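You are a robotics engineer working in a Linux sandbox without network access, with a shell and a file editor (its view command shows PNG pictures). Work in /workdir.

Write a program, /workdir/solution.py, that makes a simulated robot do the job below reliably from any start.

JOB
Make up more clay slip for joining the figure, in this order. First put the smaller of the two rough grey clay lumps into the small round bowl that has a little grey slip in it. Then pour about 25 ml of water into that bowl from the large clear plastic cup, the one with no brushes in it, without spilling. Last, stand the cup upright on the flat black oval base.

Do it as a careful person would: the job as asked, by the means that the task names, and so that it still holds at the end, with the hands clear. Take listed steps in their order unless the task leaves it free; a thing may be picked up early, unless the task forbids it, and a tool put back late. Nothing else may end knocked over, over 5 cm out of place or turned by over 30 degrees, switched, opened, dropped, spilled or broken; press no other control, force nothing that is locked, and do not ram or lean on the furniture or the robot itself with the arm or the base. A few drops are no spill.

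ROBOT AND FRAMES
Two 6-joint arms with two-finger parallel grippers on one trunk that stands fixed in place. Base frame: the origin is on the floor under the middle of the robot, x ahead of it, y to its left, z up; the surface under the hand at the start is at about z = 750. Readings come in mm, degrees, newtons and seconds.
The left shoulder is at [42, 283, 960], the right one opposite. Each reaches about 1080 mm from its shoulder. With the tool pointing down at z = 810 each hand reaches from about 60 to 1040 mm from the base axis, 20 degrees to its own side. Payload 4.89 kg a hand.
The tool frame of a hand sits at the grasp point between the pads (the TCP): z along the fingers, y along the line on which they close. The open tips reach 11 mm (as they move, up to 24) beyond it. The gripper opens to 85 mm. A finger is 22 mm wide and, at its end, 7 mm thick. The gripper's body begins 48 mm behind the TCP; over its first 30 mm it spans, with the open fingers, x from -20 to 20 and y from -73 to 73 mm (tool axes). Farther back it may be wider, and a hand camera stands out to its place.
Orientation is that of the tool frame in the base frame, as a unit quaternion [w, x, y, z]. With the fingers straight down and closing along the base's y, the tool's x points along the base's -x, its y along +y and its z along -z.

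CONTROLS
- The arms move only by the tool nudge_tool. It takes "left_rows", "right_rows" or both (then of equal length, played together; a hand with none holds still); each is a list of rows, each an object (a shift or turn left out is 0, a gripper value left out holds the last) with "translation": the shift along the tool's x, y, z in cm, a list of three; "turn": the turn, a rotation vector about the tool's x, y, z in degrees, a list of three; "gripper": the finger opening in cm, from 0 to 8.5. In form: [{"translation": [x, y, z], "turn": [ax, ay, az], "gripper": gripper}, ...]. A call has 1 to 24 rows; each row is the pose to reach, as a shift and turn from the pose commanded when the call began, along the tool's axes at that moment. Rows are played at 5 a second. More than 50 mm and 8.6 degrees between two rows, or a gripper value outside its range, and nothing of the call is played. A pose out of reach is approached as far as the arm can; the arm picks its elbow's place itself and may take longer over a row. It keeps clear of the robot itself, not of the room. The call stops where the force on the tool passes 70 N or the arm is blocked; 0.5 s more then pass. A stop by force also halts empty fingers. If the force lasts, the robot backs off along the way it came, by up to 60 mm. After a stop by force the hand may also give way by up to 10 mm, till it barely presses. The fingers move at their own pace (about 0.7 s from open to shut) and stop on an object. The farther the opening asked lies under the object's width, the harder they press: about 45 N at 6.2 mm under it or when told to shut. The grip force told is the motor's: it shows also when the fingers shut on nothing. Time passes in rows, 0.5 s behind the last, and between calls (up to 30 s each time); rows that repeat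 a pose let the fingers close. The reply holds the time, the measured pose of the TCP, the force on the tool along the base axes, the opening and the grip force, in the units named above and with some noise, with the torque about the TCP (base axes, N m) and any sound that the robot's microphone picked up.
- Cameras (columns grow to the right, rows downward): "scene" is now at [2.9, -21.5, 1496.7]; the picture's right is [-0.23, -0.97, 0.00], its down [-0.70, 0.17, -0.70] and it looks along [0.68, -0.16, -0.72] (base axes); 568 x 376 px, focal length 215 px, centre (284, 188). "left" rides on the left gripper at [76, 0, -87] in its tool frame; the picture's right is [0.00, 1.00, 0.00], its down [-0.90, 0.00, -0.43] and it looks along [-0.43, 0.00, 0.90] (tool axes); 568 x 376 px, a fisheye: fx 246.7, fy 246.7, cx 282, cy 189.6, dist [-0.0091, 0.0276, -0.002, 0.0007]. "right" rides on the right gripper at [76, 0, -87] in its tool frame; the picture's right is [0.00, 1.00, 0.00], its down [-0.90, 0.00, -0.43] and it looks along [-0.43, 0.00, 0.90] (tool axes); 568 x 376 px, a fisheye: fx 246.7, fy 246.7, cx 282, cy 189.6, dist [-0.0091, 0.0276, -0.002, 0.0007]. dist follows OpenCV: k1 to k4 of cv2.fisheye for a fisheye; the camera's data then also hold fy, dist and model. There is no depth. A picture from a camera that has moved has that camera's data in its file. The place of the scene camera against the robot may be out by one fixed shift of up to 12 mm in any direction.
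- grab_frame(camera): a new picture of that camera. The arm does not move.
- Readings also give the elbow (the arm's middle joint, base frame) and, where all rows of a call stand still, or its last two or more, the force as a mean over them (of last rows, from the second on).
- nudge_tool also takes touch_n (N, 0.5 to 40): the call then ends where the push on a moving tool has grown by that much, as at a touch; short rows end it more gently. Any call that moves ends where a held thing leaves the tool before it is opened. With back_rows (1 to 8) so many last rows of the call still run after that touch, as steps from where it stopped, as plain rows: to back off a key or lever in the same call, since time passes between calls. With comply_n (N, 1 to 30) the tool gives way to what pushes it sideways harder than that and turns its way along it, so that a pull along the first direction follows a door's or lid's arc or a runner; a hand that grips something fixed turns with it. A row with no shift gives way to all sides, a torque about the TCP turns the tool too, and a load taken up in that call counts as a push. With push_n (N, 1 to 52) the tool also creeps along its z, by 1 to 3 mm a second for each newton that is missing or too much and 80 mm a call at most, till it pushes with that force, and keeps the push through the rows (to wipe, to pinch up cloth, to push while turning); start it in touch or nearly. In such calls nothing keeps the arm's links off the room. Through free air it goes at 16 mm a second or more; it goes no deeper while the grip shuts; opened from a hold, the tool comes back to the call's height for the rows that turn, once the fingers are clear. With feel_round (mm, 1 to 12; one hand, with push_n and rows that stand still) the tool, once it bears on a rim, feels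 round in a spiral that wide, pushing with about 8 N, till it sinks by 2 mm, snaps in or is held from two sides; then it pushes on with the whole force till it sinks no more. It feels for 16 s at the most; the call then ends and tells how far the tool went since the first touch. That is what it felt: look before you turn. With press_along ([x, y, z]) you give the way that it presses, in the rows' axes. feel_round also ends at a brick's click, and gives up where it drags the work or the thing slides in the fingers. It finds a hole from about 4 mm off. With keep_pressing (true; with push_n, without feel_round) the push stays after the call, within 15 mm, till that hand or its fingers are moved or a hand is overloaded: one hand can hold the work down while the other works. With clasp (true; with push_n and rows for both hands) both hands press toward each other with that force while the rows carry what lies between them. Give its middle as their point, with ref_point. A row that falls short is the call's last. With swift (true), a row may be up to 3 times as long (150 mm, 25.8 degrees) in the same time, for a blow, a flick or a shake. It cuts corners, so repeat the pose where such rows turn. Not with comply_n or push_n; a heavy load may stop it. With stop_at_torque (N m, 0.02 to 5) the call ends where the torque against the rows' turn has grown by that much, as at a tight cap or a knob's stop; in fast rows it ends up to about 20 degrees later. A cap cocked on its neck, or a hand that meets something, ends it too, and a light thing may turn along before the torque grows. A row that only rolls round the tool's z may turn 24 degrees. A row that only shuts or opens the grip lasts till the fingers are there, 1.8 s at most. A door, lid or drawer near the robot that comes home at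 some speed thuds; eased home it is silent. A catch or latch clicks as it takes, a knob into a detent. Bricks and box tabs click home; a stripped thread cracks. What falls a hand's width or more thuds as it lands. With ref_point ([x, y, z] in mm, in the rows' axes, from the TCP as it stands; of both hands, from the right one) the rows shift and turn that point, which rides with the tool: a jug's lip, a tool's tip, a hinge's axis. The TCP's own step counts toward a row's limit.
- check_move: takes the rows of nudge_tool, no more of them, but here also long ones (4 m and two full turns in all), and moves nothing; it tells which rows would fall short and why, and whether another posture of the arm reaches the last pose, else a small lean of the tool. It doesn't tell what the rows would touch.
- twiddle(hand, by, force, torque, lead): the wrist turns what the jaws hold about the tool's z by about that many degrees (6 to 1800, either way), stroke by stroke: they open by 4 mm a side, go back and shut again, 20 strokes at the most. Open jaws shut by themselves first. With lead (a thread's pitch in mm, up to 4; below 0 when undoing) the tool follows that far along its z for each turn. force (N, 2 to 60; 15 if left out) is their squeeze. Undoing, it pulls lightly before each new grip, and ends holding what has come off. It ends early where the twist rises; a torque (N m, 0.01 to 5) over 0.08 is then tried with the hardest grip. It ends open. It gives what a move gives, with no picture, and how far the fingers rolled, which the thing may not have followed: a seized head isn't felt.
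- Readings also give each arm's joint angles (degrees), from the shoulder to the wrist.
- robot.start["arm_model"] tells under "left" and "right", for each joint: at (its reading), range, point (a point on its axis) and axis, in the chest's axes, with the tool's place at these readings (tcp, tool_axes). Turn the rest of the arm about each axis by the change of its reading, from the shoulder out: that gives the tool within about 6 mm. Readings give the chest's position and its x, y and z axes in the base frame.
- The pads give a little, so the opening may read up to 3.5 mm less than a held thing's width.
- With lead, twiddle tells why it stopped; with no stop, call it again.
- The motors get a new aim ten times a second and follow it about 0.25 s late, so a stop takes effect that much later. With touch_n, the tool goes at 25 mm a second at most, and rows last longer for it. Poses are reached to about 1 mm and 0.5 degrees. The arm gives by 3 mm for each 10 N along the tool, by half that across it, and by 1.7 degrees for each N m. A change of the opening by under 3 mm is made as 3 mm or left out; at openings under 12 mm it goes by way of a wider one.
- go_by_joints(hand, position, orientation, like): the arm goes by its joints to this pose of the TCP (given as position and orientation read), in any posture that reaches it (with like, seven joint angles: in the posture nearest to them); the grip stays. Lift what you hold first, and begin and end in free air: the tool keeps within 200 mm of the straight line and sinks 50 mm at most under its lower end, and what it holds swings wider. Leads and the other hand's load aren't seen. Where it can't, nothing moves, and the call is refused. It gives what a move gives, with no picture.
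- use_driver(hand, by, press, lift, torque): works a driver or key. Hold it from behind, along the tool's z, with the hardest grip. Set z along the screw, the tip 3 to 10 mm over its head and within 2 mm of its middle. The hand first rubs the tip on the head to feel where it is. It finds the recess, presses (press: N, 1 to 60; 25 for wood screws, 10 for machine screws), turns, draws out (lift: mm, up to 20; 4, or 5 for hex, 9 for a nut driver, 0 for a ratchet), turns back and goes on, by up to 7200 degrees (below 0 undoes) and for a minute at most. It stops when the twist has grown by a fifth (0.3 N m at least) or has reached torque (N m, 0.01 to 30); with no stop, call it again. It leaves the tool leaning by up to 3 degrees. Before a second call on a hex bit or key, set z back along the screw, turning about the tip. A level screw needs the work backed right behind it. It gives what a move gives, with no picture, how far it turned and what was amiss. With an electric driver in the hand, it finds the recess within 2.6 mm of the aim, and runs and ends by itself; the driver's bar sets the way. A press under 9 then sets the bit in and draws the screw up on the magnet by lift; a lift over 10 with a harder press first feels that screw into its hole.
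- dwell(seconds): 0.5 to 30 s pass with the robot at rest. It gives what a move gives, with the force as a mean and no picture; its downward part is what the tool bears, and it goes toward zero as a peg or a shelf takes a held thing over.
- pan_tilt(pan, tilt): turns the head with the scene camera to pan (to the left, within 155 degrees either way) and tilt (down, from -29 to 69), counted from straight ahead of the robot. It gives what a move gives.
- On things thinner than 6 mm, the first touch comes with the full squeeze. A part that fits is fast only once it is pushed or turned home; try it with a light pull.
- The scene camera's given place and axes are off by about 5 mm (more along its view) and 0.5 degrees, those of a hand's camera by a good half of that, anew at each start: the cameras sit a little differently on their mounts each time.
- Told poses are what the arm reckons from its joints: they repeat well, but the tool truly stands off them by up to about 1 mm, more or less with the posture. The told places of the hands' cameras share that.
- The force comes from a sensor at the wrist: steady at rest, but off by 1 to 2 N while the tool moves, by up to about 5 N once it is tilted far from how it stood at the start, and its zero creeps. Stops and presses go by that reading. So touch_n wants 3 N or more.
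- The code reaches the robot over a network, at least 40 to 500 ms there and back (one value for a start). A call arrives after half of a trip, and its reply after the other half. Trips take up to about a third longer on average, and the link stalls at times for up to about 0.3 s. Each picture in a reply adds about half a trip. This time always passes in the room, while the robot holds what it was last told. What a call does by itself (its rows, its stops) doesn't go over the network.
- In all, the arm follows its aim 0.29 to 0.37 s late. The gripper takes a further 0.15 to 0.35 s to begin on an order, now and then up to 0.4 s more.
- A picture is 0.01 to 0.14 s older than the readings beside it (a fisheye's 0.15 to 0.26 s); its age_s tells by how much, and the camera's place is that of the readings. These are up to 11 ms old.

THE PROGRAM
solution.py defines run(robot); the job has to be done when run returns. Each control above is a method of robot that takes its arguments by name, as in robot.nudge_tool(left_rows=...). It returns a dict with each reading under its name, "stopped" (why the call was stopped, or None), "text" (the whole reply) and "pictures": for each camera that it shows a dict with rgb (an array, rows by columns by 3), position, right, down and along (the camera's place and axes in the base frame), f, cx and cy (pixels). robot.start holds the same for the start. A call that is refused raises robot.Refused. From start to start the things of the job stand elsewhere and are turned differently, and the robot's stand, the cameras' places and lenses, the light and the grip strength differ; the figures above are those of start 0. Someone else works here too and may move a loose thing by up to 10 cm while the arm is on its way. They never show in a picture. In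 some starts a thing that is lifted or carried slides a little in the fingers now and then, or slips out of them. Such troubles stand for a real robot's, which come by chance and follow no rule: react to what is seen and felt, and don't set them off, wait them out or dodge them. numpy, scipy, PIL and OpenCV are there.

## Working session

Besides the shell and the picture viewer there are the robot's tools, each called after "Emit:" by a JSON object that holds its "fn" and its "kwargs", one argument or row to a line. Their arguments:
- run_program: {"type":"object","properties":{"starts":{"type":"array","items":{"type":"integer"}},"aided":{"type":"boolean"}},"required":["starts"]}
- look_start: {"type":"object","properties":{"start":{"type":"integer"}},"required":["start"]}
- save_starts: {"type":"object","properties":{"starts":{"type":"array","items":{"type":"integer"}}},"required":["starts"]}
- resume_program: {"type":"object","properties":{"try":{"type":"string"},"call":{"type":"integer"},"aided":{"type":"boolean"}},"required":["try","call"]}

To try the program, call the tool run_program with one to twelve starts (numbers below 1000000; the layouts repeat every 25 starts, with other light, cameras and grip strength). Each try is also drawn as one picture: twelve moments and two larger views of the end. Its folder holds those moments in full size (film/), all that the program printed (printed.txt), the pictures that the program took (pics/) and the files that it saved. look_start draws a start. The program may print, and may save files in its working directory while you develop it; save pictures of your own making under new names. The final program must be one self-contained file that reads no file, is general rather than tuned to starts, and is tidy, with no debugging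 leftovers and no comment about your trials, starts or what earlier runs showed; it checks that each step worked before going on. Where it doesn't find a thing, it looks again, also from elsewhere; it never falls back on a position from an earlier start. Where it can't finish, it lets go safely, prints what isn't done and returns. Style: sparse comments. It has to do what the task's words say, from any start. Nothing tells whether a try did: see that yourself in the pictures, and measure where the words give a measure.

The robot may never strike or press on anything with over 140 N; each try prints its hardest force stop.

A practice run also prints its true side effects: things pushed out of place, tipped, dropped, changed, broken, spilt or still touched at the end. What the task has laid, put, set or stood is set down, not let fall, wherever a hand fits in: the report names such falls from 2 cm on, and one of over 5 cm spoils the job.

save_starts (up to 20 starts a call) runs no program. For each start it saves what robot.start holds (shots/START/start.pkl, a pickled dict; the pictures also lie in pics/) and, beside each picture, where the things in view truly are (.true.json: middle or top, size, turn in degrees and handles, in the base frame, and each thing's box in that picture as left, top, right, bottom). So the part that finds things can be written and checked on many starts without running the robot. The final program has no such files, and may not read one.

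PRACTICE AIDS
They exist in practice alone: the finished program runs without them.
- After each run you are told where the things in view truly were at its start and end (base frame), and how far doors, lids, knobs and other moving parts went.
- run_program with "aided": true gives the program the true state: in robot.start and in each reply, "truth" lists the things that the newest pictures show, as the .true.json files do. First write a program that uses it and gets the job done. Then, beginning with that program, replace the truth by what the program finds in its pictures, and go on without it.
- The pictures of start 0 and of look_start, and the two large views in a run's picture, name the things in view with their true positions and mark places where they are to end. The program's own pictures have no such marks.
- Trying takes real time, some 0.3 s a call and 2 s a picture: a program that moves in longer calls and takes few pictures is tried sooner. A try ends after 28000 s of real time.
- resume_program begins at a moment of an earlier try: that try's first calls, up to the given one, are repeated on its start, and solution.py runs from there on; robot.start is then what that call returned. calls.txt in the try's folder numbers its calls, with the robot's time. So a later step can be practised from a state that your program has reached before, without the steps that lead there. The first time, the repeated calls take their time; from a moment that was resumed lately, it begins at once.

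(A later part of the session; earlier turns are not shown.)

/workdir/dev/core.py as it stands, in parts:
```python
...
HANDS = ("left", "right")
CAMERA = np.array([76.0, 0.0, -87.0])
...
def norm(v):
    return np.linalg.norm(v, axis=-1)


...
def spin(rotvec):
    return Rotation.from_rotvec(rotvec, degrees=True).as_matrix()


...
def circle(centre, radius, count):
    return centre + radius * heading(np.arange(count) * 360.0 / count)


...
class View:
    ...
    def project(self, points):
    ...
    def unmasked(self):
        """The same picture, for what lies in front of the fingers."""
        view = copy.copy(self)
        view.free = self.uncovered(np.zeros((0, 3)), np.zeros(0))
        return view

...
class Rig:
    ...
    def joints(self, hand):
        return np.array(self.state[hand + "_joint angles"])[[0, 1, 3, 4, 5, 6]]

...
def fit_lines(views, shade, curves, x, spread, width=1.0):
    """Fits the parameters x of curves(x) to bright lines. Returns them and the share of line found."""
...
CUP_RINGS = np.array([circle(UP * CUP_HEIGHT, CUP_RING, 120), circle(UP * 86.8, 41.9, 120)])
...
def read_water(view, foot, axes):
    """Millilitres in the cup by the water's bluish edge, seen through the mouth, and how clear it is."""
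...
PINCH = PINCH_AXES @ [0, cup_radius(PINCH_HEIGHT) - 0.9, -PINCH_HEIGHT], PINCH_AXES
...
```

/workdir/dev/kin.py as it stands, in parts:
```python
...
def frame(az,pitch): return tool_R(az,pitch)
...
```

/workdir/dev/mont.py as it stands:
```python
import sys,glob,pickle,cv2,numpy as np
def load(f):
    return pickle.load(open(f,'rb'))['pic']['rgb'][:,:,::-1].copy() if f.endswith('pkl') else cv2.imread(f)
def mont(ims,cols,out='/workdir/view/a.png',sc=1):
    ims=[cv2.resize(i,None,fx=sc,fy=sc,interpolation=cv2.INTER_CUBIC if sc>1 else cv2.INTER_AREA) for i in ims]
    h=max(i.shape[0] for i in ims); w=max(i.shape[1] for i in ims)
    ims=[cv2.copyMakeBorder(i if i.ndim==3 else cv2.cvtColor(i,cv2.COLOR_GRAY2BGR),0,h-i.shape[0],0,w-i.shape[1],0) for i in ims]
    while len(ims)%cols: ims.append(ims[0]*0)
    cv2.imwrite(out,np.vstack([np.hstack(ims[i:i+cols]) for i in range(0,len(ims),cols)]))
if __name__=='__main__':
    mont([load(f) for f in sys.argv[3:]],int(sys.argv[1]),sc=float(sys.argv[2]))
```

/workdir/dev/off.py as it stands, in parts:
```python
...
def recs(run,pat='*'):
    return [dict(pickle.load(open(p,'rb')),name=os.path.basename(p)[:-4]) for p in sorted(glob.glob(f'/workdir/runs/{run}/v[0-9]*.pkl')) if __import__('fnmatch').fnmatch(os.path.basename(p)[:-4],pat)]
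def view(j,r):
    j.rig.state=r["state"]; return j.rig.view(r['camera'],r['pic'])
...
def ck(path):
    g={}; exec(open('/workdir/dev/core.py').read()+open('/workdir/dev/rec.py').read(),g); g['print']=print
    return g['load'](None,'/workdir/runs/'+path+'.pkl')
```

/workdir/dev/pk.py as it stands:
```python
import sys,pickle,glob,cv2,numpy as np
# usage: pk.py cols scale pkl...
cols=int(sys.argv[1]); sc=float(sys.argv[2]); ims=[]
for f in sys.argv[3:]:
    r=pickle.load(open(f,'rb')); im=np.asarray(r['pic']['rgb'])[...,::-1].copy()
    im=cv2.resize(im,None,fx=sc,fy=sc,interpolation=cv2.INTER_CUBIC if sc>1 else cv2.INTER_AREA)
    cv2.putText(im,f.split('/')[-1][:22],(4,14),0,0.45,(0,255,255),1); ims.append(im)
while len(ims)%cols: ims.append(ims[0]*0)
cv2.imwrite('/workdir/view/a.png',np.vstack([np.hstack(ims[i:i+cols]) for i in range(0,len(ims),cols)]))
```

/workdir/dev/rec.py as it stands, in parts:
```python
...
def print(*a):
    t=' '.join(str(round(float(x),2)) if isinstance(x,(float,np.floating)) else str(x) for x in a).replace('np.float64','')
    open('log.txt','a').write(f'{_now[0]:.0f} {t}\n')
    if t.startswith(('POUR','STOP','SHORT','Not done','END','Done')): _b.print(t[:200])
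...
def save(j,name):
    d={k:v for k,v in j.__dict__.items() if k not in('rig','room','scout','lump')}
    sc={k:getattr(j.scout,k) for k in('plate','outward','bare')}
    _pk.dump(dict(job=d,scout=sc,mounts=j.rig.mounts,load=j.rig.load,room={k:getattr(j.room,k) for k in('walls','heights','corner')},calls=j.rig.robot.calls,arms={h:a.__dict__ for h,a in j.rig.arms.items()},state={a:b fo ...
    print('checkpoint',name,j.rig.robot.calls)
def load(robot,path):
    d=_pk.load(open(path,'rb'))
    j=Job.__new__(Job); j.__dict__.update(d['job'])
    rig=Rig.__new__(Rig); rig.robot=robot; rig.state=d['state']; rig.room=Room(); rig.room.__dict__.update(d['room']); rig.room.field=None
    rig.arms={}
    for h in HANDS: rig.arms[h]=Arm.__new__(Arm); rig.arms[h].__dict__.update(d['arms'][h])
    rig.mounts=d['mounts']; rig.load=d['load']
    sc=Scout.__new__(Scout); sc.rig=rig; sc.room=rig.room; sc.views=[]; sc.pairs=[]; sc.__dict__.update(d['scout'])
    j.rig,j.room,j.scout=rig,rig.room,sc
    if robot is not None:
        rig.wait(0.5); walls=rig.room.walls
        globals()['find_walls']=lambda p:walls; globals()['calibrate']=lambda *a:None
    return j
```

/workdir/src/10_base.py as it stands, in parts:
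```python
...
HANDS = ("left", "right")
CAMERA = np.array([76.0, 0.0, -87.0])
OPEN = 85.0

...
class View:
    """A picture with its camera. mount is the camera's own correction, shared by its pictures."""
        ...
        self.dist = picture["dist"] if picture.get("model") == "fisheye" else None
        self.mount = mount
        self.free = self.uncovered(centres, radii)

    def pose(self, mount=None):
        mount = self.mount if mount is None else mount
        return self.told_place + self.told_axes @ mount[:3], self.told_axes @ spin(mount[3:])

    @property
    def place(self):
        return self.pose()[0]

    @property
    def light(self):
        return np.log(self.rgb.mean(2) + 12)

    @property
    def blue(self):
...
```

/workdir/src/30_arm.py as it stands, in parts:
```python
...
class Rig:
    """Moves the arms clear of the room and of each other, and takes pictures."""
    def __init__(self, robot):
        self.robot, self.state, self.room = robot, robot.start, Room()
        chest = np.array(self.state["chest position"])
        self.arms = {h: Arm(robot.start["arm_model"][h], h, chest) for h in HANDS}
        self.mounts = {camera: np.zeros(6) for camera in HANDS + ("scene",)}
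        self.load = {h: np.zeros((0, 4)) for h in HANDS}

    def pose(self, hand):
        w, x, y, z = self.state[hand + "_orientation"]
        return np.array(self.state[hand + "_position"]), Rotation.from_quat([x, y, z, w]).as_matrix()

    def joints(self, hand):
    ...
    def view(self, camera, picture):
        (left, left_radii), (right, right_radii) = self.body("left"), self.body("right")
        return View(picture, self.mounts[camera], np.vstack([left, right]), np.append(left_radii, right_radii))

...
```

Emit:
{"fn": "resume_program", "kwargs": {
  "try": "023_start0",
  "call": 53
}}

```text
start 0: the program crashed; ended at 183 s after 36 calls; force stops 0; side effects: water cup tipped; water cup is still touched; picture: runs/033_start0/film.png
truly, at the start (base frame, mm): small clay lump middle [732.0, 72.0, 820.0]; slip bowl middle [693.0, 276.0, 770.0], turned -90.0 degrees; clear water cup middle [880.0, -148.0, 804.0], turned -142.0 degrees; black oval base middle [499.0, -181.0, 754.0], turned -27.0 degrees; spray button middle [735.0, -141.0, 876.0], slid to -0.0 (shut 0.0, open 6.0); cream plastic smoother middle [672.0, 340.0, 751.0], turned -6.0 degrees; clay-crusted tub middle [700.0, 426.0, 812.0], turned -50.0 degrees; small spray bottle middle [735.0, -141.0, 807.0], turned -90.0 degrees; small split ring middle [713.0, -358.0, 799.0], turned -90.0 degrees; big clay lump middle [802.0, 157.0, 821.0]; clay rabbit charm middle [749.0, -328.0, 809.0], turned -118.0 degrees; turntable plate middle [786.0, 115.0, 804.0], turned to -0.0 degrees (shut 0.0, open 360.0); blue paint tube middle [748.0, 322.0, 761.0], turned -36.0 degrees; grey wooden stick middle [775.0, 272.0, 754.0], turned -26.0 degrees; paint-stained tissue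 middle [738.0, -228.0, 751.0], its own corners [[638.0, -237.0, 750.0], [673.0, -305.0, 751.0], [838.0, -220.0, 751.0], [804.0, -152.0, 751.0]], 100% lying open; grey tissue middle [752.0, -243.0, 750.0], its own corners [[643.0, -273.0, 750.0], [697.0, -342.0, 750.0], [861.0, -213.0, 750.0], [806.0, -144.0, 750.0]], 100% lying open
truly, at the end (base frame, mm): small clay lump middle [697.0, 276.0, 764.0]; slip bowl middle [694.0, 277.0, 770.0], turned -90.0 degrees; clear water cup middle [723.0, 310.0, 861.0], turned -18.0 degrees; blue paint tube middle [748.0, 322.0, 761.0], turned -36.0 degrees; clay-crusted tub middle [700.0, 426.0, 812.0], turned -50.0 degrees; toothpick middle [672.0, 319.0, 751.0], turned -29.0 degrees; cream plastic smoother middle [672.0, 340.0, 751.0], turned -6.0 degrees; grey wooden stick middle [775.0, 272.0, 754.0], turned -26.0 degrees; blue ball tool middle [746.0, 379.0, 756.0], turned 176.0 degrees; pink-tipped stick middle [766.0, 263.0, 754.0], turned -31.0 degrees; lid middle [758.0, 414.0, 764.0], turned -16.0 degrees; lid middle [845.0, 354.0, 764.0], turned -150.0 degrees; yellow paint pot middle [762.0, 436.0, 764.0], turned -16.0 degrees; pink paint pot middle [855.0, 337.0, 764.0], turned -150.0 degrees; big clay lump middle [803.0, 157.0, 821.0]; blue cone tool middle [869.0, 369.0, 754.0], turned -60.0 degrees
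truly, parts that move: spray button slides from 0 (shut) to 6 (open) mm: -0 at the start, -0 to -0 on the way, -0 at the end; turntable plate turns from 0 (shut) to 360 (open) degrees: -0 at the start, -0.4 to -0 on the way, -0.4 at the end
Traceback (most recent call last):
  File "solution.py", line 1559, in run
    j.use_cup(); print('Done',j.poured)
    ~~~~~~~~~^^
  File "solution.py", line 1464, in use_cup
    self.pour_water()
    ~~~~~~~~~~~~~~~^^
  File "solution.py", line 1398, in pour_water
    self.full = self.full or left
                ^^^^^^^^^
AttributeError: 'Job' object has no attribute 'full'
```

```bash
cd /workdir && cat runs/033_start0/log.txt; sed -i "s/    j=Job.__new__(Job); j.__dict__.update(d\['job'\])/    j=Job.__new__(Job); j.__dict__.update(full=None,poured=0.0,extra=0.0,hand=None); j.__dict__.update(d['job'])/" dev/rec.py; python3 dev/pk.py 3 0.8 runs/033_start0/v0{05,07,08,11,12,13,14,15}*.pkl
```

```text
0 resume /workdir/runs/023_start0/ck_b.pkl 0.6
125 grasp 11.9 right 8 [-86. -35.]
133 reach 3 False [0.29 0.32 0.15] 0.95 [85.54  0.51]
136 reach 2 False [0.15 0.04 0.45] 0.93 [89.56  0.49]
140 reach 0 False [-0.11  0.08  0.65] 0.81 [91.62  0.31]
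143 pinch 5.5 43.7
146   watch 1 0.75 [-0.1 41.3 -2.6] [-0.5  7.3] 0.9 5.5 43.5
150   watch 1 0.75 [ 0.6 41.5 -3.7] [-0.   8.3] 1.5 5.5 43.8
150 checkpoint c 23
163   watch 1 0.74 [-0.1 38.3 -2.8] [-0.7  7.6] 3.5 5.5 43.3
163 past slip bowl [693.22 277.   790.  ] [692.36 278.67 790.  ]
163 pour plan 6.87 ((137.8516523602332), 90, 12)
172   watch 1 0.77 [-1.8 38.8 -4. ] [-0.2  8.1] 3.8 5.5 43.5
172 water -8 90.1 0.42 [691.9  277.94 790.  ] [692.36 278.67 790.  ]
176   watch 1 0.78 [-1.4 39.3 -2.4] [-0.8  7.6] 2.5 5.5 43.2
176 water 8 86.1 0.45 [691.67 277.95 790.  ] [692.36 278.67 790.  ]
179   watch 1 0.78 [-2.  39.1 -3.7] [-0.2  8. ] 0.6 5.5 44.2
179 water 4 89.0 0.52 [691.07 278.15 790.  ] [692.36 278.67 790.  ]
182   watch 1 0.76 [-1.4 39.  -4. ] [0.2 8.4] 0.5 5.5 43.5
182 water 0 89.9 0.41 [691.64 278.11 790.  ] [692.36 278.67 790.  ]
```

View /workdir/view/a.png

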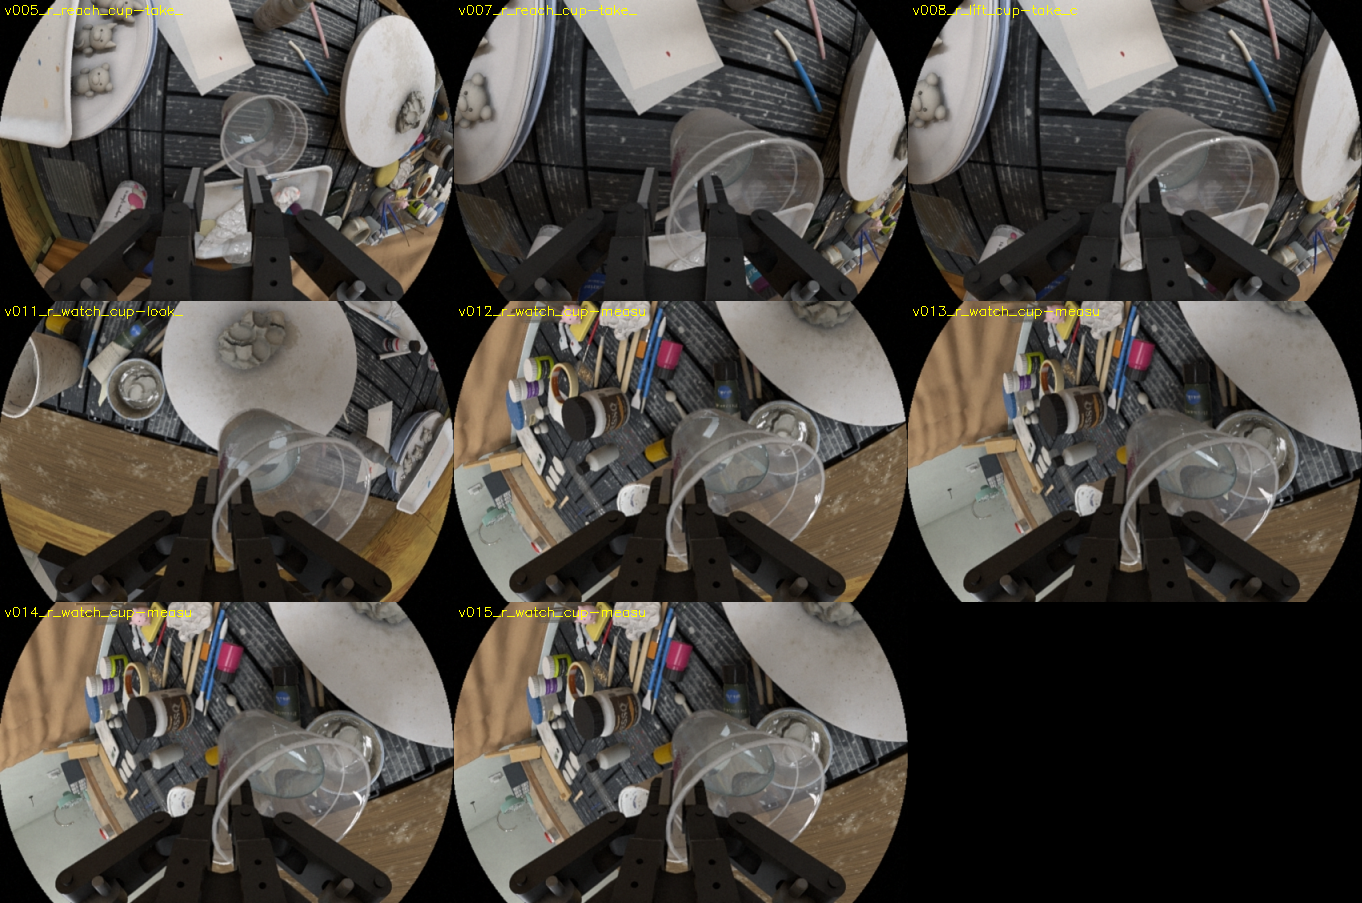

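```bash
cd /workdir/dev && cat > t27.py <<'EOF'
from off import *
def fitc(view,foot,axes,pivot,frame,spread,rings=CUP_RINGS):
    def pose(x):
        turn=spin(frame@[x[3],x[4],0])
        return pivot+frame@x[:3]+turn@(foot-pivot),turn@axes
    def curves(x):
        f,a=pose(x); return f+rings@a.T
    x,share=fit_lines([view],lambda v:v.light,curves,np.zeros(5),spread,np.clip(220/norm(view.place-pivot),1,2))
    return *pose(x),share,x
ims=[]
for run,ckp,pat in (('033_start0','023_start0','*_cup-*'),('031_start0','023_start0','*watch*'),('032_start5','029_start5','*watch*')):
    j=ck(ckp+'/ck_b'); R=recs(run,pat)
    if run[:3]=='033': R=R[3:]
    rings=CUP_RINGS
    for i,rec in enumerate(R):
        v=view(j,rec).unmasked(); p,r=j.rig.pose('right'); foot,axes=p+r@PINCH[0],r@PINCH[1]
        if i==0:
            f,a,sh,x=fitc(v,foot,axes,p,r,[1.5]*5); rings=(f+CUP_RINGS@a.T-foot)@axes; print(run,'ref',x,sh)
        f,a,sh,x=fitc(v,foot,axes,p,r,[0.4,0.2,2,0.1,1.5],rings)
        w0=read_water(v,foot,axes); w1=read_water(v,f,a)
        print(rec['name'][:4],x,round(sh,2),np.round(w0,2),np.round(w1,2))
        if run[:3]=='033' and i in(0,3,5,7):
            im=cv2.resize(v.rgb[125:325,260:480,::-1].astype(np.uint8),None,fx=3,fy=3,interpolation=cv2.INTER_CUBIC)
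            for u in v.project(foot+CUP_RINGS.reshape(-1,3)@axes.T): cv2.circle(im,tuple(((u+0.5-[260,125])*3).astype(int)),1,(0,0,255),-1)
            for u in v.project(f+rings.reshape(-1,3)@a.T): cv2.circle(im,tuple(((u+0.5-[260,125])*3).astype(int)),1,(0,255,0),-1)
            ims.append(im)
mont(ims,2)
EOF
python3 t27.py
```

```text
033_start0 ref [ 0.57  0.53 -0.16 -0.65 -0.53] 0.7375
v008 [-0.1   0.   -0.01  0.02 -0.42] 0.74 [93.66  0.48] [92.31  0.46]
v009 [-0.06 -0.41  0.03 -0.03  0.28] 0.75 [93.66  0.52] [95.    0.52]
v010 [ 0.31 -0.12 -0.56  0.02 -0.29] 0.75 [92.3   0.46] [91.62  0.45]
v011 [-1.52 -0.26  3.34  0.   -1.01] 0.6 [85.55  0.23] [88.94  0.36]
v012 [-1.74 -0.53  2.19 -0.18  0.05] 0.66 [407.95   0.05] [90.18  0.15]
v013 [-1.92 -0.48  2.53 -0.07 -0.38] 0.67 [423.52   0.09] [93.25  0.1 ]
v014 [-2.28 -0.83  1.92 -0.19 -0.01] 0.69 [423.39   0.14] [91.67  0.21]
v015 [-1.71 -1.    1.74 -0.11  0.18] 0.68 [420.88   0.13] [91.84  0.27]
031_start0 ref [ 0.33  0.53 -0.07 -0.67 -1.14] 0.7458333333333333
v001 [ 0.02 -0.02 -0.02  0.01  0.09] 0.75 [94.32  0.43] [94.33  0.43]
v002 [-0.18 -0.33  0.57 -0.04  0.1 ] 0.75 [92.3   0.46] [94.31  0.45]
v003 [-0.02 -0.33  0.33 -0.01  0.05] 0.72 [91.62  0.44] [93.67  0.44]
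v004 [-0.01 -0.29 -0.4   0.02 -0.67] 0.75 [92.3   0.41] [90.94  0.34]
v005 [-0.25 -0.12  0.29  0.02  0.4 ] 0.79 [90.58  0.26] [91.63  0.25]
v006 [ 0.21 -0.09  0.29 -0.01  0.56] 0.78 [94.89  0.52] [98.05  0.52]
v007 [-0.1  -0.28 -1.31  0.01  0.58] 0.77 [95.1   0.17] [92.21  0.23]
v008 [-0.17 -0.24 -0.14  0.05 -0.81] 0.76 [91.62  0.42] [90.94  0.37]
v009 [-0.28 -0.09 -0.88  0.   -0.73] 0.72 [93.66  0.42] [90.26  0.4 ]
v010 [-0.1  -0.33 -0.09  0.06 -0.11] 0.79 [91.62  0.52] [92.31  0.5 ]
032_start5 ref [ 2.24  0.01  0.63 -1.23  0.12] 0.7833333333333333
v001 [ 0.   -0.   -0.01  0.    0.  ] 0.78 [88.93  0.48] [88.93  0.48]
v002 [-0.33 -0.1  -0.22  0.01 -0.5 ] 0.75 [89.57  0.52] [87.58  0.49]
v003 [-0.41 -0.25 -0.2   0.03 -0.46] 0.76 [88.93  0.46] [87.58  0.39]
v004 [-0.38 -0.2   0.07  0.03 -0.03] 0.78 [90.93  0.45] [90.93  0.45]
v005 [-0.41 -0.32  0.05  0.07 -0.83] 0.79 [86.18  0.25] [84.15  0.13]
v006 [-1.11 -0.48 -1.97  0.02 -0.55] 0.75 [97.06  0.53] [87.39  0.47]
v007 [-1.16 -0.3  -2.8   0.05 -1.23] 0.78 [93.13  0.25] [82.78  0.4 ]
v008 [-1.15 -0.23 -2.    0.05 -1.74] 0.76 [93.66  0.55] [81.    0.34]
v009 [-1.17 -0.27 -2.17  0.05 -1.66] 0.7 [94.31  0.47] [82.28  0.36]
v010 [-1.03 -0.25 -1.71  0.05 -0.8 ] 0.77 [92.3   0.55] [84.91  0.45]
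```

View /workdir/view/a.png

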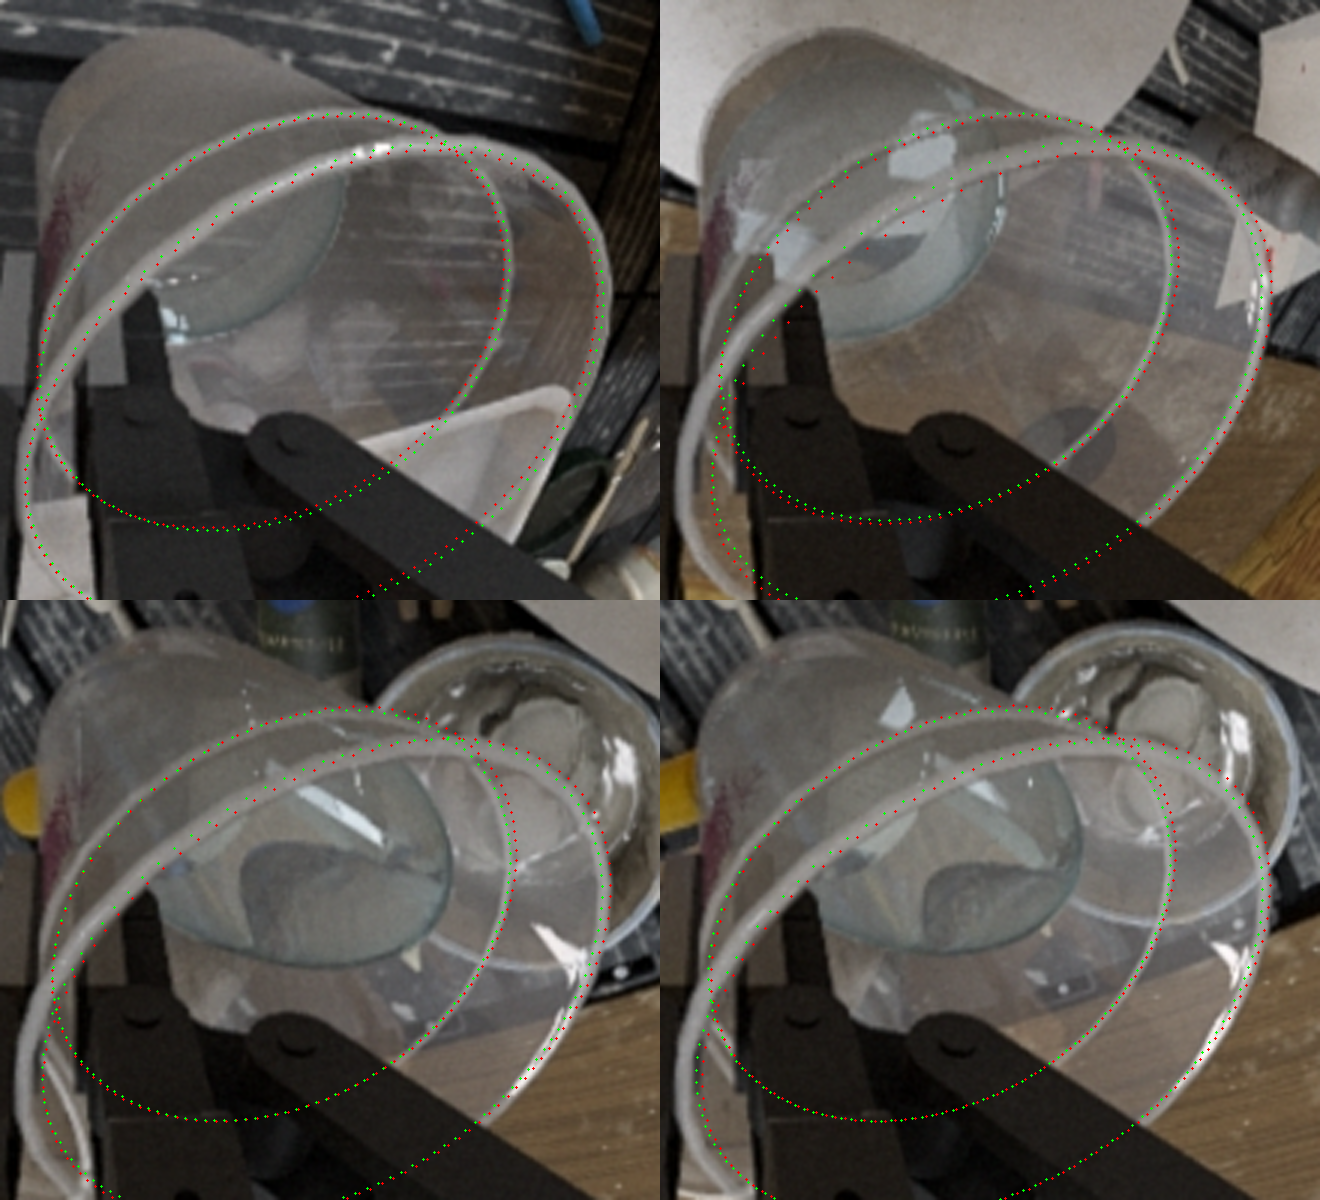

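```bash
cd /workdir/dev && cat > t28.py <<'EOF'
from off import *
j=ck('023_start0/ck_b')
for run in ('033_start0','031_start0'):
  for rec in recs(run):
    v=view(j,rec); p,r=j.rig.pose('right')
    print(rec['name'][:14],(v.told_place-p)@r,(r.T@v.told_axes).T.ravel(),j.rig.joints('right').round(), rec['state']['right_contact_force'])
EOF
python3 t28.py
```

```text
v001_r_snap-lo [ 75.66   1.55 -86.23] [ 0.    1.   -0.   -0.9   0.   -0.43 -0.43  0.    0.9 ] [  7.  51.  35.  86.  90. -28.] [-0.4, -0.1, 0.0]
v002_r_snap-lo [ 76.76   1.08 -86.61] [ 0.    1.   -0.   -0.9   0.   -0.43 -0.43  0.    0.9 ] [12. 51. 35. 86. 90.  9.] [0.1, -0.1, -0.1]
v003_r_snap-lo [ 76.5    1.79 -86.14] [ 0.    1.    0.   -0.9   0.   -0.43 -0.43  0.    0.9 ] [11. 51. 36. 86. 90.  9.] [0.0, 0.8, -0.2]
v004_r_snap-lo [ 76.01   1.36 -86.02] [ 0.    1.    0.   -0.9   0.   -0.43 -0.43 -0.    0.9 ] [  7.  50.  37.  87.  90. -28.] [0.3, -0.3, -0.5]
v005_r_reach_c [ 76.52   1.45 -85.75] [-0.    1.   -0.   -0.9  -0.   -0.43 -0.43  0.    0.9 ] [ 4. 56. 36. 91. 82. -5.] [0.5, 0.2, -0.1]
v006_r_reach_c [ 76.46   1.68 -86.07] [ 0.    1.   -0.   -0.9  -0.   -0.43 -0.43  0.    0.9 ] [ 4. 57. 41. 97. 82. -4.] [0.0, 0.5, -0.6]
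v007_r_reach_c [ 76.46   1.81 -85.91] [ 0.    1.    0.   -0.9   0.   -0.43 -0.43 -0.    0.9 ] [  4.  59.  46. 105.  82.  -4.] [0.1, 0.1, -0.3]
v008_r_lift_cu [ 76.44   1.84 -85.87] [ 0.    1.    0.   -0.9   0.   -0.43 -0.43 -0.    0.9 ] [  5.  59.  46. 104.  82.  -4.] [0.1, 0.2, -0.4]
v009_r_watch_c [ 76.43   1.28 -86.25] [ 0.    1.    0.   -0.9   0.   -0.43 -0.43 -0.    0.9 ] [  5.  58.  45. 102.  82.  -4.] [0.6, 0.5, -2.0]
v010_r_watch_c [ 76.75   1.84 -86.27] [ 0.    1.    0.   -0.9   0.   -0.43 -0.43 -0.    0.9 ] [ 4. 56. 30. 85. 82. -4.] [0.2, 0.6, -2.0]
v011_r_watch_c [ 76.72  -1.59 -86.04] [ 0.    1.    0.   -0.9   0.   -0.43 -0.43 -0.    0.9 ] [  36.   61.   23.   81.   97. -164.] [-0.3, -0.2, -1.5]
v012_r_watch_c [ 75.15  -0.44 -85.77] [-0.    1.   -0.   -0.9  -0.   -0.43 -0.43 -0.    0.9 ] [ 39.  70.  21. 117.  86. -98.] [0.6, -0.1, -1.1]
v013_r_watch_c [ 75.33  -0.47 -85.69] [-0.    1.   -0.   -0.9  -0.   -0.43 -0.43  0.    0.9 ] [ 38.  62.  50. 153.  83. -97.] [0.8, 0.2, -0.8]
v014_r_watch_c [ 74.79  -0.32 -85.89] [-0.    1.   -0.   -0.9  -0.   -0.43 -0.43  0.    0.9 ] [ 38.  63.  45. 145.  84. -97.] [0.3, 0.2, -1.8]
v015_r_watch_c [ 75.09  -0.58 -85.8 ] [ 0.    1.   -0.   -0.9   0.   -0.43 -0.43  0.    0.9 ] [ 39.  64.  38. 136.  85. -98.] [0.1, 0.1, -1.4]
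v001_r_watch-r [ 76.76   1.82 -86.1 ] [ 0.    1.   -0.   -0.9   0.   -0.43 -0.43  0.    0.9 ] [  4.  60.  44. 103.  82.  -6.] [0.8, -0.1, -0.9]
v002_r_watch-r [ 76.32   1.19 -86.02] [ 0.    1.   -0.   -0.9   0.   -0.43 -0.43  0.    0.9 ] [  5.  59.  44. 102.  82.  -5.] [0.8, -0.1, -2.4]
v003_r_watch-r [ 76.67   1.32 -85.85] [ 0.    1.   -0.   -0.9   0.   -0.43 -0.43  0.    0.9 ] [ 4. 56. 29. 85. 82. -6.] [-0.2, 0.1, -2.2]
v004_r_watch-r [ 76.64   1.26 -86.26] [ 0.    1.   -0.   -0.9   0.   -0.43 -0.43  0.    0.9 ] [ 19.   9. 104. 114.  82.   9.] [0.7, 0.2, -1.8]
v005_r_watch-r [ 76.19   1.79 -85.8 ] [ 0.    1.   -0.   -0.9   0.   -0.43 -0.43  0.    0.9 ] [18. 19. 89. 89. 80.  8.] [-0.3, 0.4, -1.7]
v006_r_watch-r [ 76.86   1.74 -85.92] [-0.    1.   -0.   -0.9  -0.   -0.43 -0.43  0.    0.9 ] [ 21.   3. 119. 143.  86.  10.] [-0.1, -0.3, -0.8]
v007_r_watch-r [ 76.38   1.32 -87.3 ] [ 0.    1.   -0.   -0.9   0.   -0.43 -0.43  0.    0.9 ] [ 36.  22.  89.  93. 123.  32.] [-1.0, -1.5, -1.5]
v008_r_watch-r [ 76.6    1.49 -85.96] [ 0.    1.    0.   -0.9   0.   -0.43 -0.43  0.    0.9 ] [ 19.   9. 104. 115.  82.   9.] [-0.2, 0.0, -1.3]
v009_r_watch-r [ 76.21   1.69 -86.31] [ 0.    1.   -0.   -0.9   0.   -0.43 -0.43  0.    0.9 ] [  2.  -0. 114. 112.  83.  -8.] [0.0, 0.6, -1.3]
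v010_r_watch-r [ 76.41   1.39 -86.13] [ 0.    1.   -0.   -0.9  -0.   -0.43 -0.43  0.    0.9 ] [ 19.  17. 113. 132.  82.  10.] [-0.4, 0.5, -1.4]
v011_r_run-mod [ 76.49   1.69 -85.94] [ 0.    1.    0.   -0.9   0.   -0.43 -0.43  0.    0.9 ] [ 18.  13. 110. 124.  82.   8.] [-0.3, 0.3, -0.9]
```

```bash
cd /workdir/dev && cat > t28.py <<'EOF'
from off import *
j=ck('023_start0/ck_b')
for run in ['033_start0','023_start0','023_start11']+[f'029_start{i}' for i in range(1,7)]:
  for h in HANDS:
    A=[];B=[]
    for rec in recs(run):
        if rec['camera']!=h: continue
        j.rig.state=rec['state']; p,r=j.rig.pose(h)
        A.append(np.hstack([np.eye(3),r])); B.append(np.array(rec['pic']['position'])-p-r@CAMERA)
    if len(A)<5: continue
    A=np.vstack(A);B=np.hstack(B)
    x=np.linalg.lstsq(np.vstack([A,np.eye(6)[3:]*0.05]),np.r_[B,0,0,0],rcond=None)[0]
    st=pickle.load(open(f'/workdir/runs/{run}/start.pkl','rb')); j.rig.state=st; p,r=j.rig.pose(h)
    print(run,h,len(B)//3,'world',x[:3],'tool',x[3:],'rms',(A@x-B).std().round(2),'start',np.array(st['pictures'][h]['position'])-p-r@CAMERA if h in st['pictures'] else None)
EOF
python3 t28.py; cat ../start0/pics/000_right.json
```

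```text
033_start0 right 15 world [-0.35  1.52 -0.32] tool [0.39 0.07 0.47] rms 0.19 start None
023_start0 left 11 world [-0.39  0.37 -0.03] tool [0.37 0.18 0.37] rms 0.18 start [-0.83  0.17 -0.65]
023_start0 right 48 world [-0.45  1.54 -0.43] tool [0.3  0.01 0.24] rms 0.2 start [-0.8   1.57 -0.9 ]
023_start11 right 51 world [-1.25  0.16 -0.4 ] tool [ 0.3  -0.02  0.23] rms 0.18 start [-1.5   0.05 -0.6 ]
029_start1 left 11 world [ 0.62  0.04 -0.44] tool [ 0.31 -0.01 -0.01] rms 0.19 start [ 0.   0.1 -0.4]
029_start1 right 46 world [ 1.29 -0.67 -0.35] tool [ 0.28 -0.03  0.36] rms 0.18 start [ 1.  -0.6 -0.5]
029_start2 left 11 world [-0.43  0.42  0.72] tool [ 0.41 -0.03  1.16] rms 0.16 start [-0.8  0.3 -0.5]
029_start2 right 54 world [-0.81  1.46 -0.51] tool [0.35 0.01 0.24] rms 0.17 start [-1.1  1.1 -0.5]
029_start3 left 11 world [-0.52  0.   -0.79] tool [ 0.38 -0.1  -0.26] rms 0.19 start [-0.9  0.  -0.5]
029_start3 right 49 world [-1.24  0.52 -0.43] tool [0.34 0.05 0.24] rms 0.19 start [-1.7  0.5 -0.7]
029_start4 left 11 world [-0.3   0.46  1.03] tool [0.22 0.14 1.42] rms 0.25 start [-0.63  0.6  -0.25]
029_start4 right 36 world [ 0.18  1.36 -0.34] tool [ 0.3  -0.03  0.41] rms 0.18 start [ 0.    1.22 -0.7 ]
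029_start5 left 11 world [-0.46 -0.08  1.35] tool [ 0.45 -0.15  1.79] rms 0.18 start [-0.9  0.1 -0.3]
029_start5 right 27 world [-1.75  0.51 -0.25] tool [0.15 0.08 0.46] rms 0.17 start [-1.73  0.52 -0.55]
029_start6 left 11 world [-0.32  0.42 -1.19] tool [ 0.6  -0.06 -0.69] rms 0.16 start [-0.6   0.17 -0.5 ]
029_start6 right 36 world [-0.06  1.15 -0.16] tool [0.23 0.09 0.37] rms 0.18 start [-0.1  1.3 -0.5]
{"position": [438.7, -219.1, 1146.6], "right": [-0.0009, 1.0, 0.0015], "down": [0.903, 0.0002, 0.4297], "along": [0.4297, 0.0018, -0.903], "f": 246.7, "cx": 282.0, "cy": 189.6, "fy": 246.7, "dist": [-0.0091, 0.0276, -0.002, 0.0007], "model": "fisheye", "age_s": 0.199}
```

```bash
cd /workdir/dev && cat > t28.py <<'EOF'
from off import *
j=ck('023_start0/ck_b')
t=np.radians(25.45); A0=np.array([[0,1,0],[-np.cos(t),0,-np.sin(t)],[-np.sin(t),0,np.cos(t)]]).T
for run in ['033_start0','023_start0','023_start11']+[f'029_start{i}' for i in range(1,7)]:
  for h in ['right']:
    A=[];B=[]
    for rec in recs(run):
        if rec['camera']!=h: continue
        j.rig.state=rec['state']; p,r=j.rig.pose(h); T=np.column_stack([rec['pic'][k] for k in('right','down','along')])
        A.append(np.hstack([np.eye(3),r])); B.append(Rotation.from_matrix(T@A0.T@r.T).as_rotvec(degrees=True))
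    if len(A)<5: continue
    A=np.vstack(A);B=np.hstack(B)
    x=np.linalg.lstsq(np.vstack([A,np.eye(6)[3:]*0.05]),np.r_[B,0,0,0],rcond=None)[0]
    print(run,h,len(B)//3,'world',x[:3],'tool',x[3:],'rms',(A@x-B).std().round(2), ck(run+'/ck_b').rig.mounts['right'] if run[:3]!='033' else '')
print(rec['pic']['position'],rec['pic']['right'],rec['state']['right_position'],rec['state']['right_orientation'])
EOF
python3 t28.py
```

```text
033_start0 right 15 world [0.   0.12 0.02] tool [ 0.02 -0.07 -0.02] rms 0.04 
023_start0 right 48 world [0.04 0.09 0.03] tool [ 0.01 -0.04 -0.03] rms 0.05 [ 2.04  2.54  0.16 -0.4  -0.11 -0.03]
023_start11 right 51 world [ 0.02 -0.02  0.11] tool [ 0.   -0.03 -0.02] rms 0.04 [ 2.39  2.35 -1.68 -0.14 -0.13  0.15]
029_start1 right 46 world [0.03 0.04 0.03] tool [ 0.01 -0.04 -0.  ] rms 0.05 [-0.39 -0.11 -0.6  -0.07 -0.23 -0.12]
029_start2 right 54 world [ 0.04  0.05 -0.08] tool [-0.   -0.04  0.  ] rms 0.05 [-1.14 -1.65  2.02 -0.27 -0.05 -0.29]
029_start3 right 49 world [-0.03 -0.03  0.01] tool [ 0.   -0.03  0.01] rms 0.05 [ 2.92  1.7  -1.99 -0.   -0.03 -0.14]
029_start4 right 36 world [ 0.03 -0.03  0.02] tool [-0.   -0.04  0.  ] rms 0.05 [ 1.62  0.26 -5.78 -0.19  0.03 -0.04]
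029_start5 right 27 world [ 0.07  0.09 -0.06] tool [ 0.02 -0.04 -0.05] rms 0.05 [ 1.88  0.42 -2.75  0.01 -0.15  0.04]
029_start6 right 36 world [-0.05 -0.05  0.12] tool [-0.03 -0.02  0.07] rms 0.05 [ 1.44  0.81  2.72  0.29 -0.07 -0.33]
[ 464.5  259.6 1017.1] [ 0.86 -0.52 -0.  ] [491.7, 304.2, 914.9] [-0.279, 0.719, 0.404, 0.492]
```

```bash
cd /workdir && python3 - <<'EOF'
p='src/10_base.py'; s=open(p).read()
s=s.replace('CAMERA = np.array([76.0, 0.0, -87.0])\n','CAMERA = np.array([76.3, 0.0, -86.7])\nCAMERA_AXES = Rotation.from_euler("zy", [90, -25.42], degrees=True).as_matrix()\n')
s=s.replace('''    @property
    def place(self):''','''    def hand_pose(self):
        """The pose of the hand that took the picture."""
        r = self.told_axes @ CAMERA_AXES.T
        return self.told_place - r @ CAMERA, r

    @property
    def place(self):''')
open(p,'w').write(s)
p='src/30_arm.py'; s=open(p).read()
s=s.replace('''        self.load = {h: np.zeros((0, 4)) for h in HANDS}
''','''        self.load = {h: np.zeros((0, 4)) for h in HANDS}
        # A hand camera's told place stands off from its hand's by a fixed shift.
        self.offsets = {camera: np.zeros(3) for camera in self.mounts}
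        for hand in set(HANDS) & set(robot.start["pictures"]):
            self.offsets[hand] = self.pose(hand)[0] - self.view(hand, robot.start["pictures"][hand]).hand_pose()[0]
''')
s=s.replace('''        return View(picture, self.mounts[camera]''','''        picture = dict(picture, position=picture["position"] + self.offsets[camera])
        return View(picture, self.mounts[camera]''')
open(p,'w').write(s)
p='dev/rec.py'; s=open(p).read()
s=s.replace("    rig.mounts=d['mounts']; rig.load=d['load']\n","""    rig.mounts=d['mounts']; rig.load=d['load']
    f=type('F',(),{})(); f.start=_pk.load(open(path.rsplit('/',1)[0]+'/start.pkl','rb')); rig.offsets=d.get('offsets') or Rig(f).offsets
""").replace("mounts=j.rig.mounts,","mounts=j.rig.mounts,offsets=j.rig.offsets,")
open(p,'w').write(s)
EOF
bash dev/build.sh dev/rec.py; cd dev; sed -i "s/p,r=j.rig.pose('right'); foot/p,r=v.hand_pose(); foot/" t27.py; python3 -c "
from off import *; print(CAMERA_AXES.T, ck('023_start0/ck_b').rig.offsets)"; python3 t27.py
```

```text
[[ 0.    1.    0.  ]
 [-0.9   0.   -0.43]
 [-0.43  0.    0.9 ]] {'left': array([ 0.55, -0.4 ,  0.37]), 'right': array([ 0.46, -1.61,  0.57]), 'scene': array([0., 0., 0.])}
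033_start0 ref [ 0.25 -1.37 -0.74 -1.   -0.42] 0.7291666666666666
v008 [-0.04  0.01  0.04  0.03 -0.27] 0.74 [92.3   0.45] [91.62  0.48]
v009 [ 0.08 -0.09  0.34  0.01  0.4 ] 0.74 [92.3   0.46] [94.32  0.42]
v010 [ 0.06 -0.05 -0.09  0.04 -0.27] 0.75 [90.25  0.42] [90.25  0.44]
v011 [ 0.24 -0.16  0.43  0.    0.96] 0.74 [90.24  0.36] [94.33  0.3 ]
v012 [ 0.15 -0.12  0.51 -0.02  0.96] 0.79 [86.37  0.2 ] [88.79  0.11]
v013 [ 0.23 -0.1   0.51  0.01  0.93] 0.81 [374.72   0.07] [376.23   0.07]
v014 [ 0.04 -0.11  0.44 -0.    0.49] 0.82 [423.34   0.14] [421.18   0.13]
v015 [ 0.15 -0.01  0.7  -0.02  0.78] 0.76 [87.41  0.18] [419.95   0.15]
031_start0 ref [-0.13 -1.51 -0.41 -0.66 -0.61] 0.7416666666666667
v001 [ 0.    0.   -0.01  0.    0.  ] 0.74 [92.31  0.31] [92.31  0.31]
v002 [ 0.05  0.01 -0.34 -0.01 -0.46] 0.77 [92.99  0.32] [90.26  0.38]
v003 [ 0.07 -0.02 -0.44  0.03 -0.43] 0.71 [90.24  0.32] [88.92  0.36]
v004 [-0.02  0.05 -0.66  0.03 -1.06] 0.75 [90.25  0.35] [86.24  0.43]
v005 [ 0.09 -0.01 -0.37  0.03 -0.31] 0.8 [87.75  0.28] [86.79  0.29]
v006 [ 0.04 -0.05 -0.1   0.02  0.05] 0.78 [92.71  0.41] [93.39  0.41]
v007 [ 0.26 -0.03 -0.16  0.    0.26] 0.77 [93.77  0.05] [365.42   0.04]
v008 [ 0.06 -0.03 -0.69  0.04 -0.91] 0.76 [90.25  0.35] [86.91  0.42]
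v009 [ 0.05  0.05 -0.87  0.01 -0.9 ] 0.73 [90.25  0.28] [86.91  0.39]
v010 [ 0.03 -0.03 -0.49  0.06 -0.71] 0.79 [90.24  0.43] [88.26  0.53]
032_start5 ref [ 0.44 -1.   -0.03 -1.4   0.09] 0.7958333333333333
v001 [ 0.01  0.   -0.01  0.01 -0.  ] 0.78 [93.66  0.44] [93.66  0.44]
v002 [-0.1  -0.    0.01  0.02 -0.45] 0.75 [92.98  0.39] [92.3   0.44]
v003 [-0.22 -0.03  0.21  0.   -0.31] 0.78 [91.61  0.42] [90.93  0.43]
v004 [-0.01 -0.03  0.12  0.05 -0.28] 0.78 [93.66  0.33] [93.65  0.35]
v005 [ 0.01 -0.06 -0.14  0.05 -0.63] 0.79 [89.01  0.34] [88.52  0.34]
v006 [-0.83 -0.2  -1.3   0.02 -0.42] 0.76 [99.91  0.37] [94.42  0.51]
v007 [-0.76 -0.36 -1.68  0.03 -0.94] 0.76 [377.36   0.09] [88.2   0.21]
v008 [-1.05 -0.15 -1.69  0.06 -1.65] 0.78 [97.08  0.36] [86.97  0.56]
v009 [-0.85 -0.14 -1.86  0.04 -1.25] 0.71 [97.08  0.32] [88.27  0.47]
v010 [-0.77 -0.19 -1.17  0.05 -0.17] 0.75 [95.69  0.39] [90.93  0.52]
```

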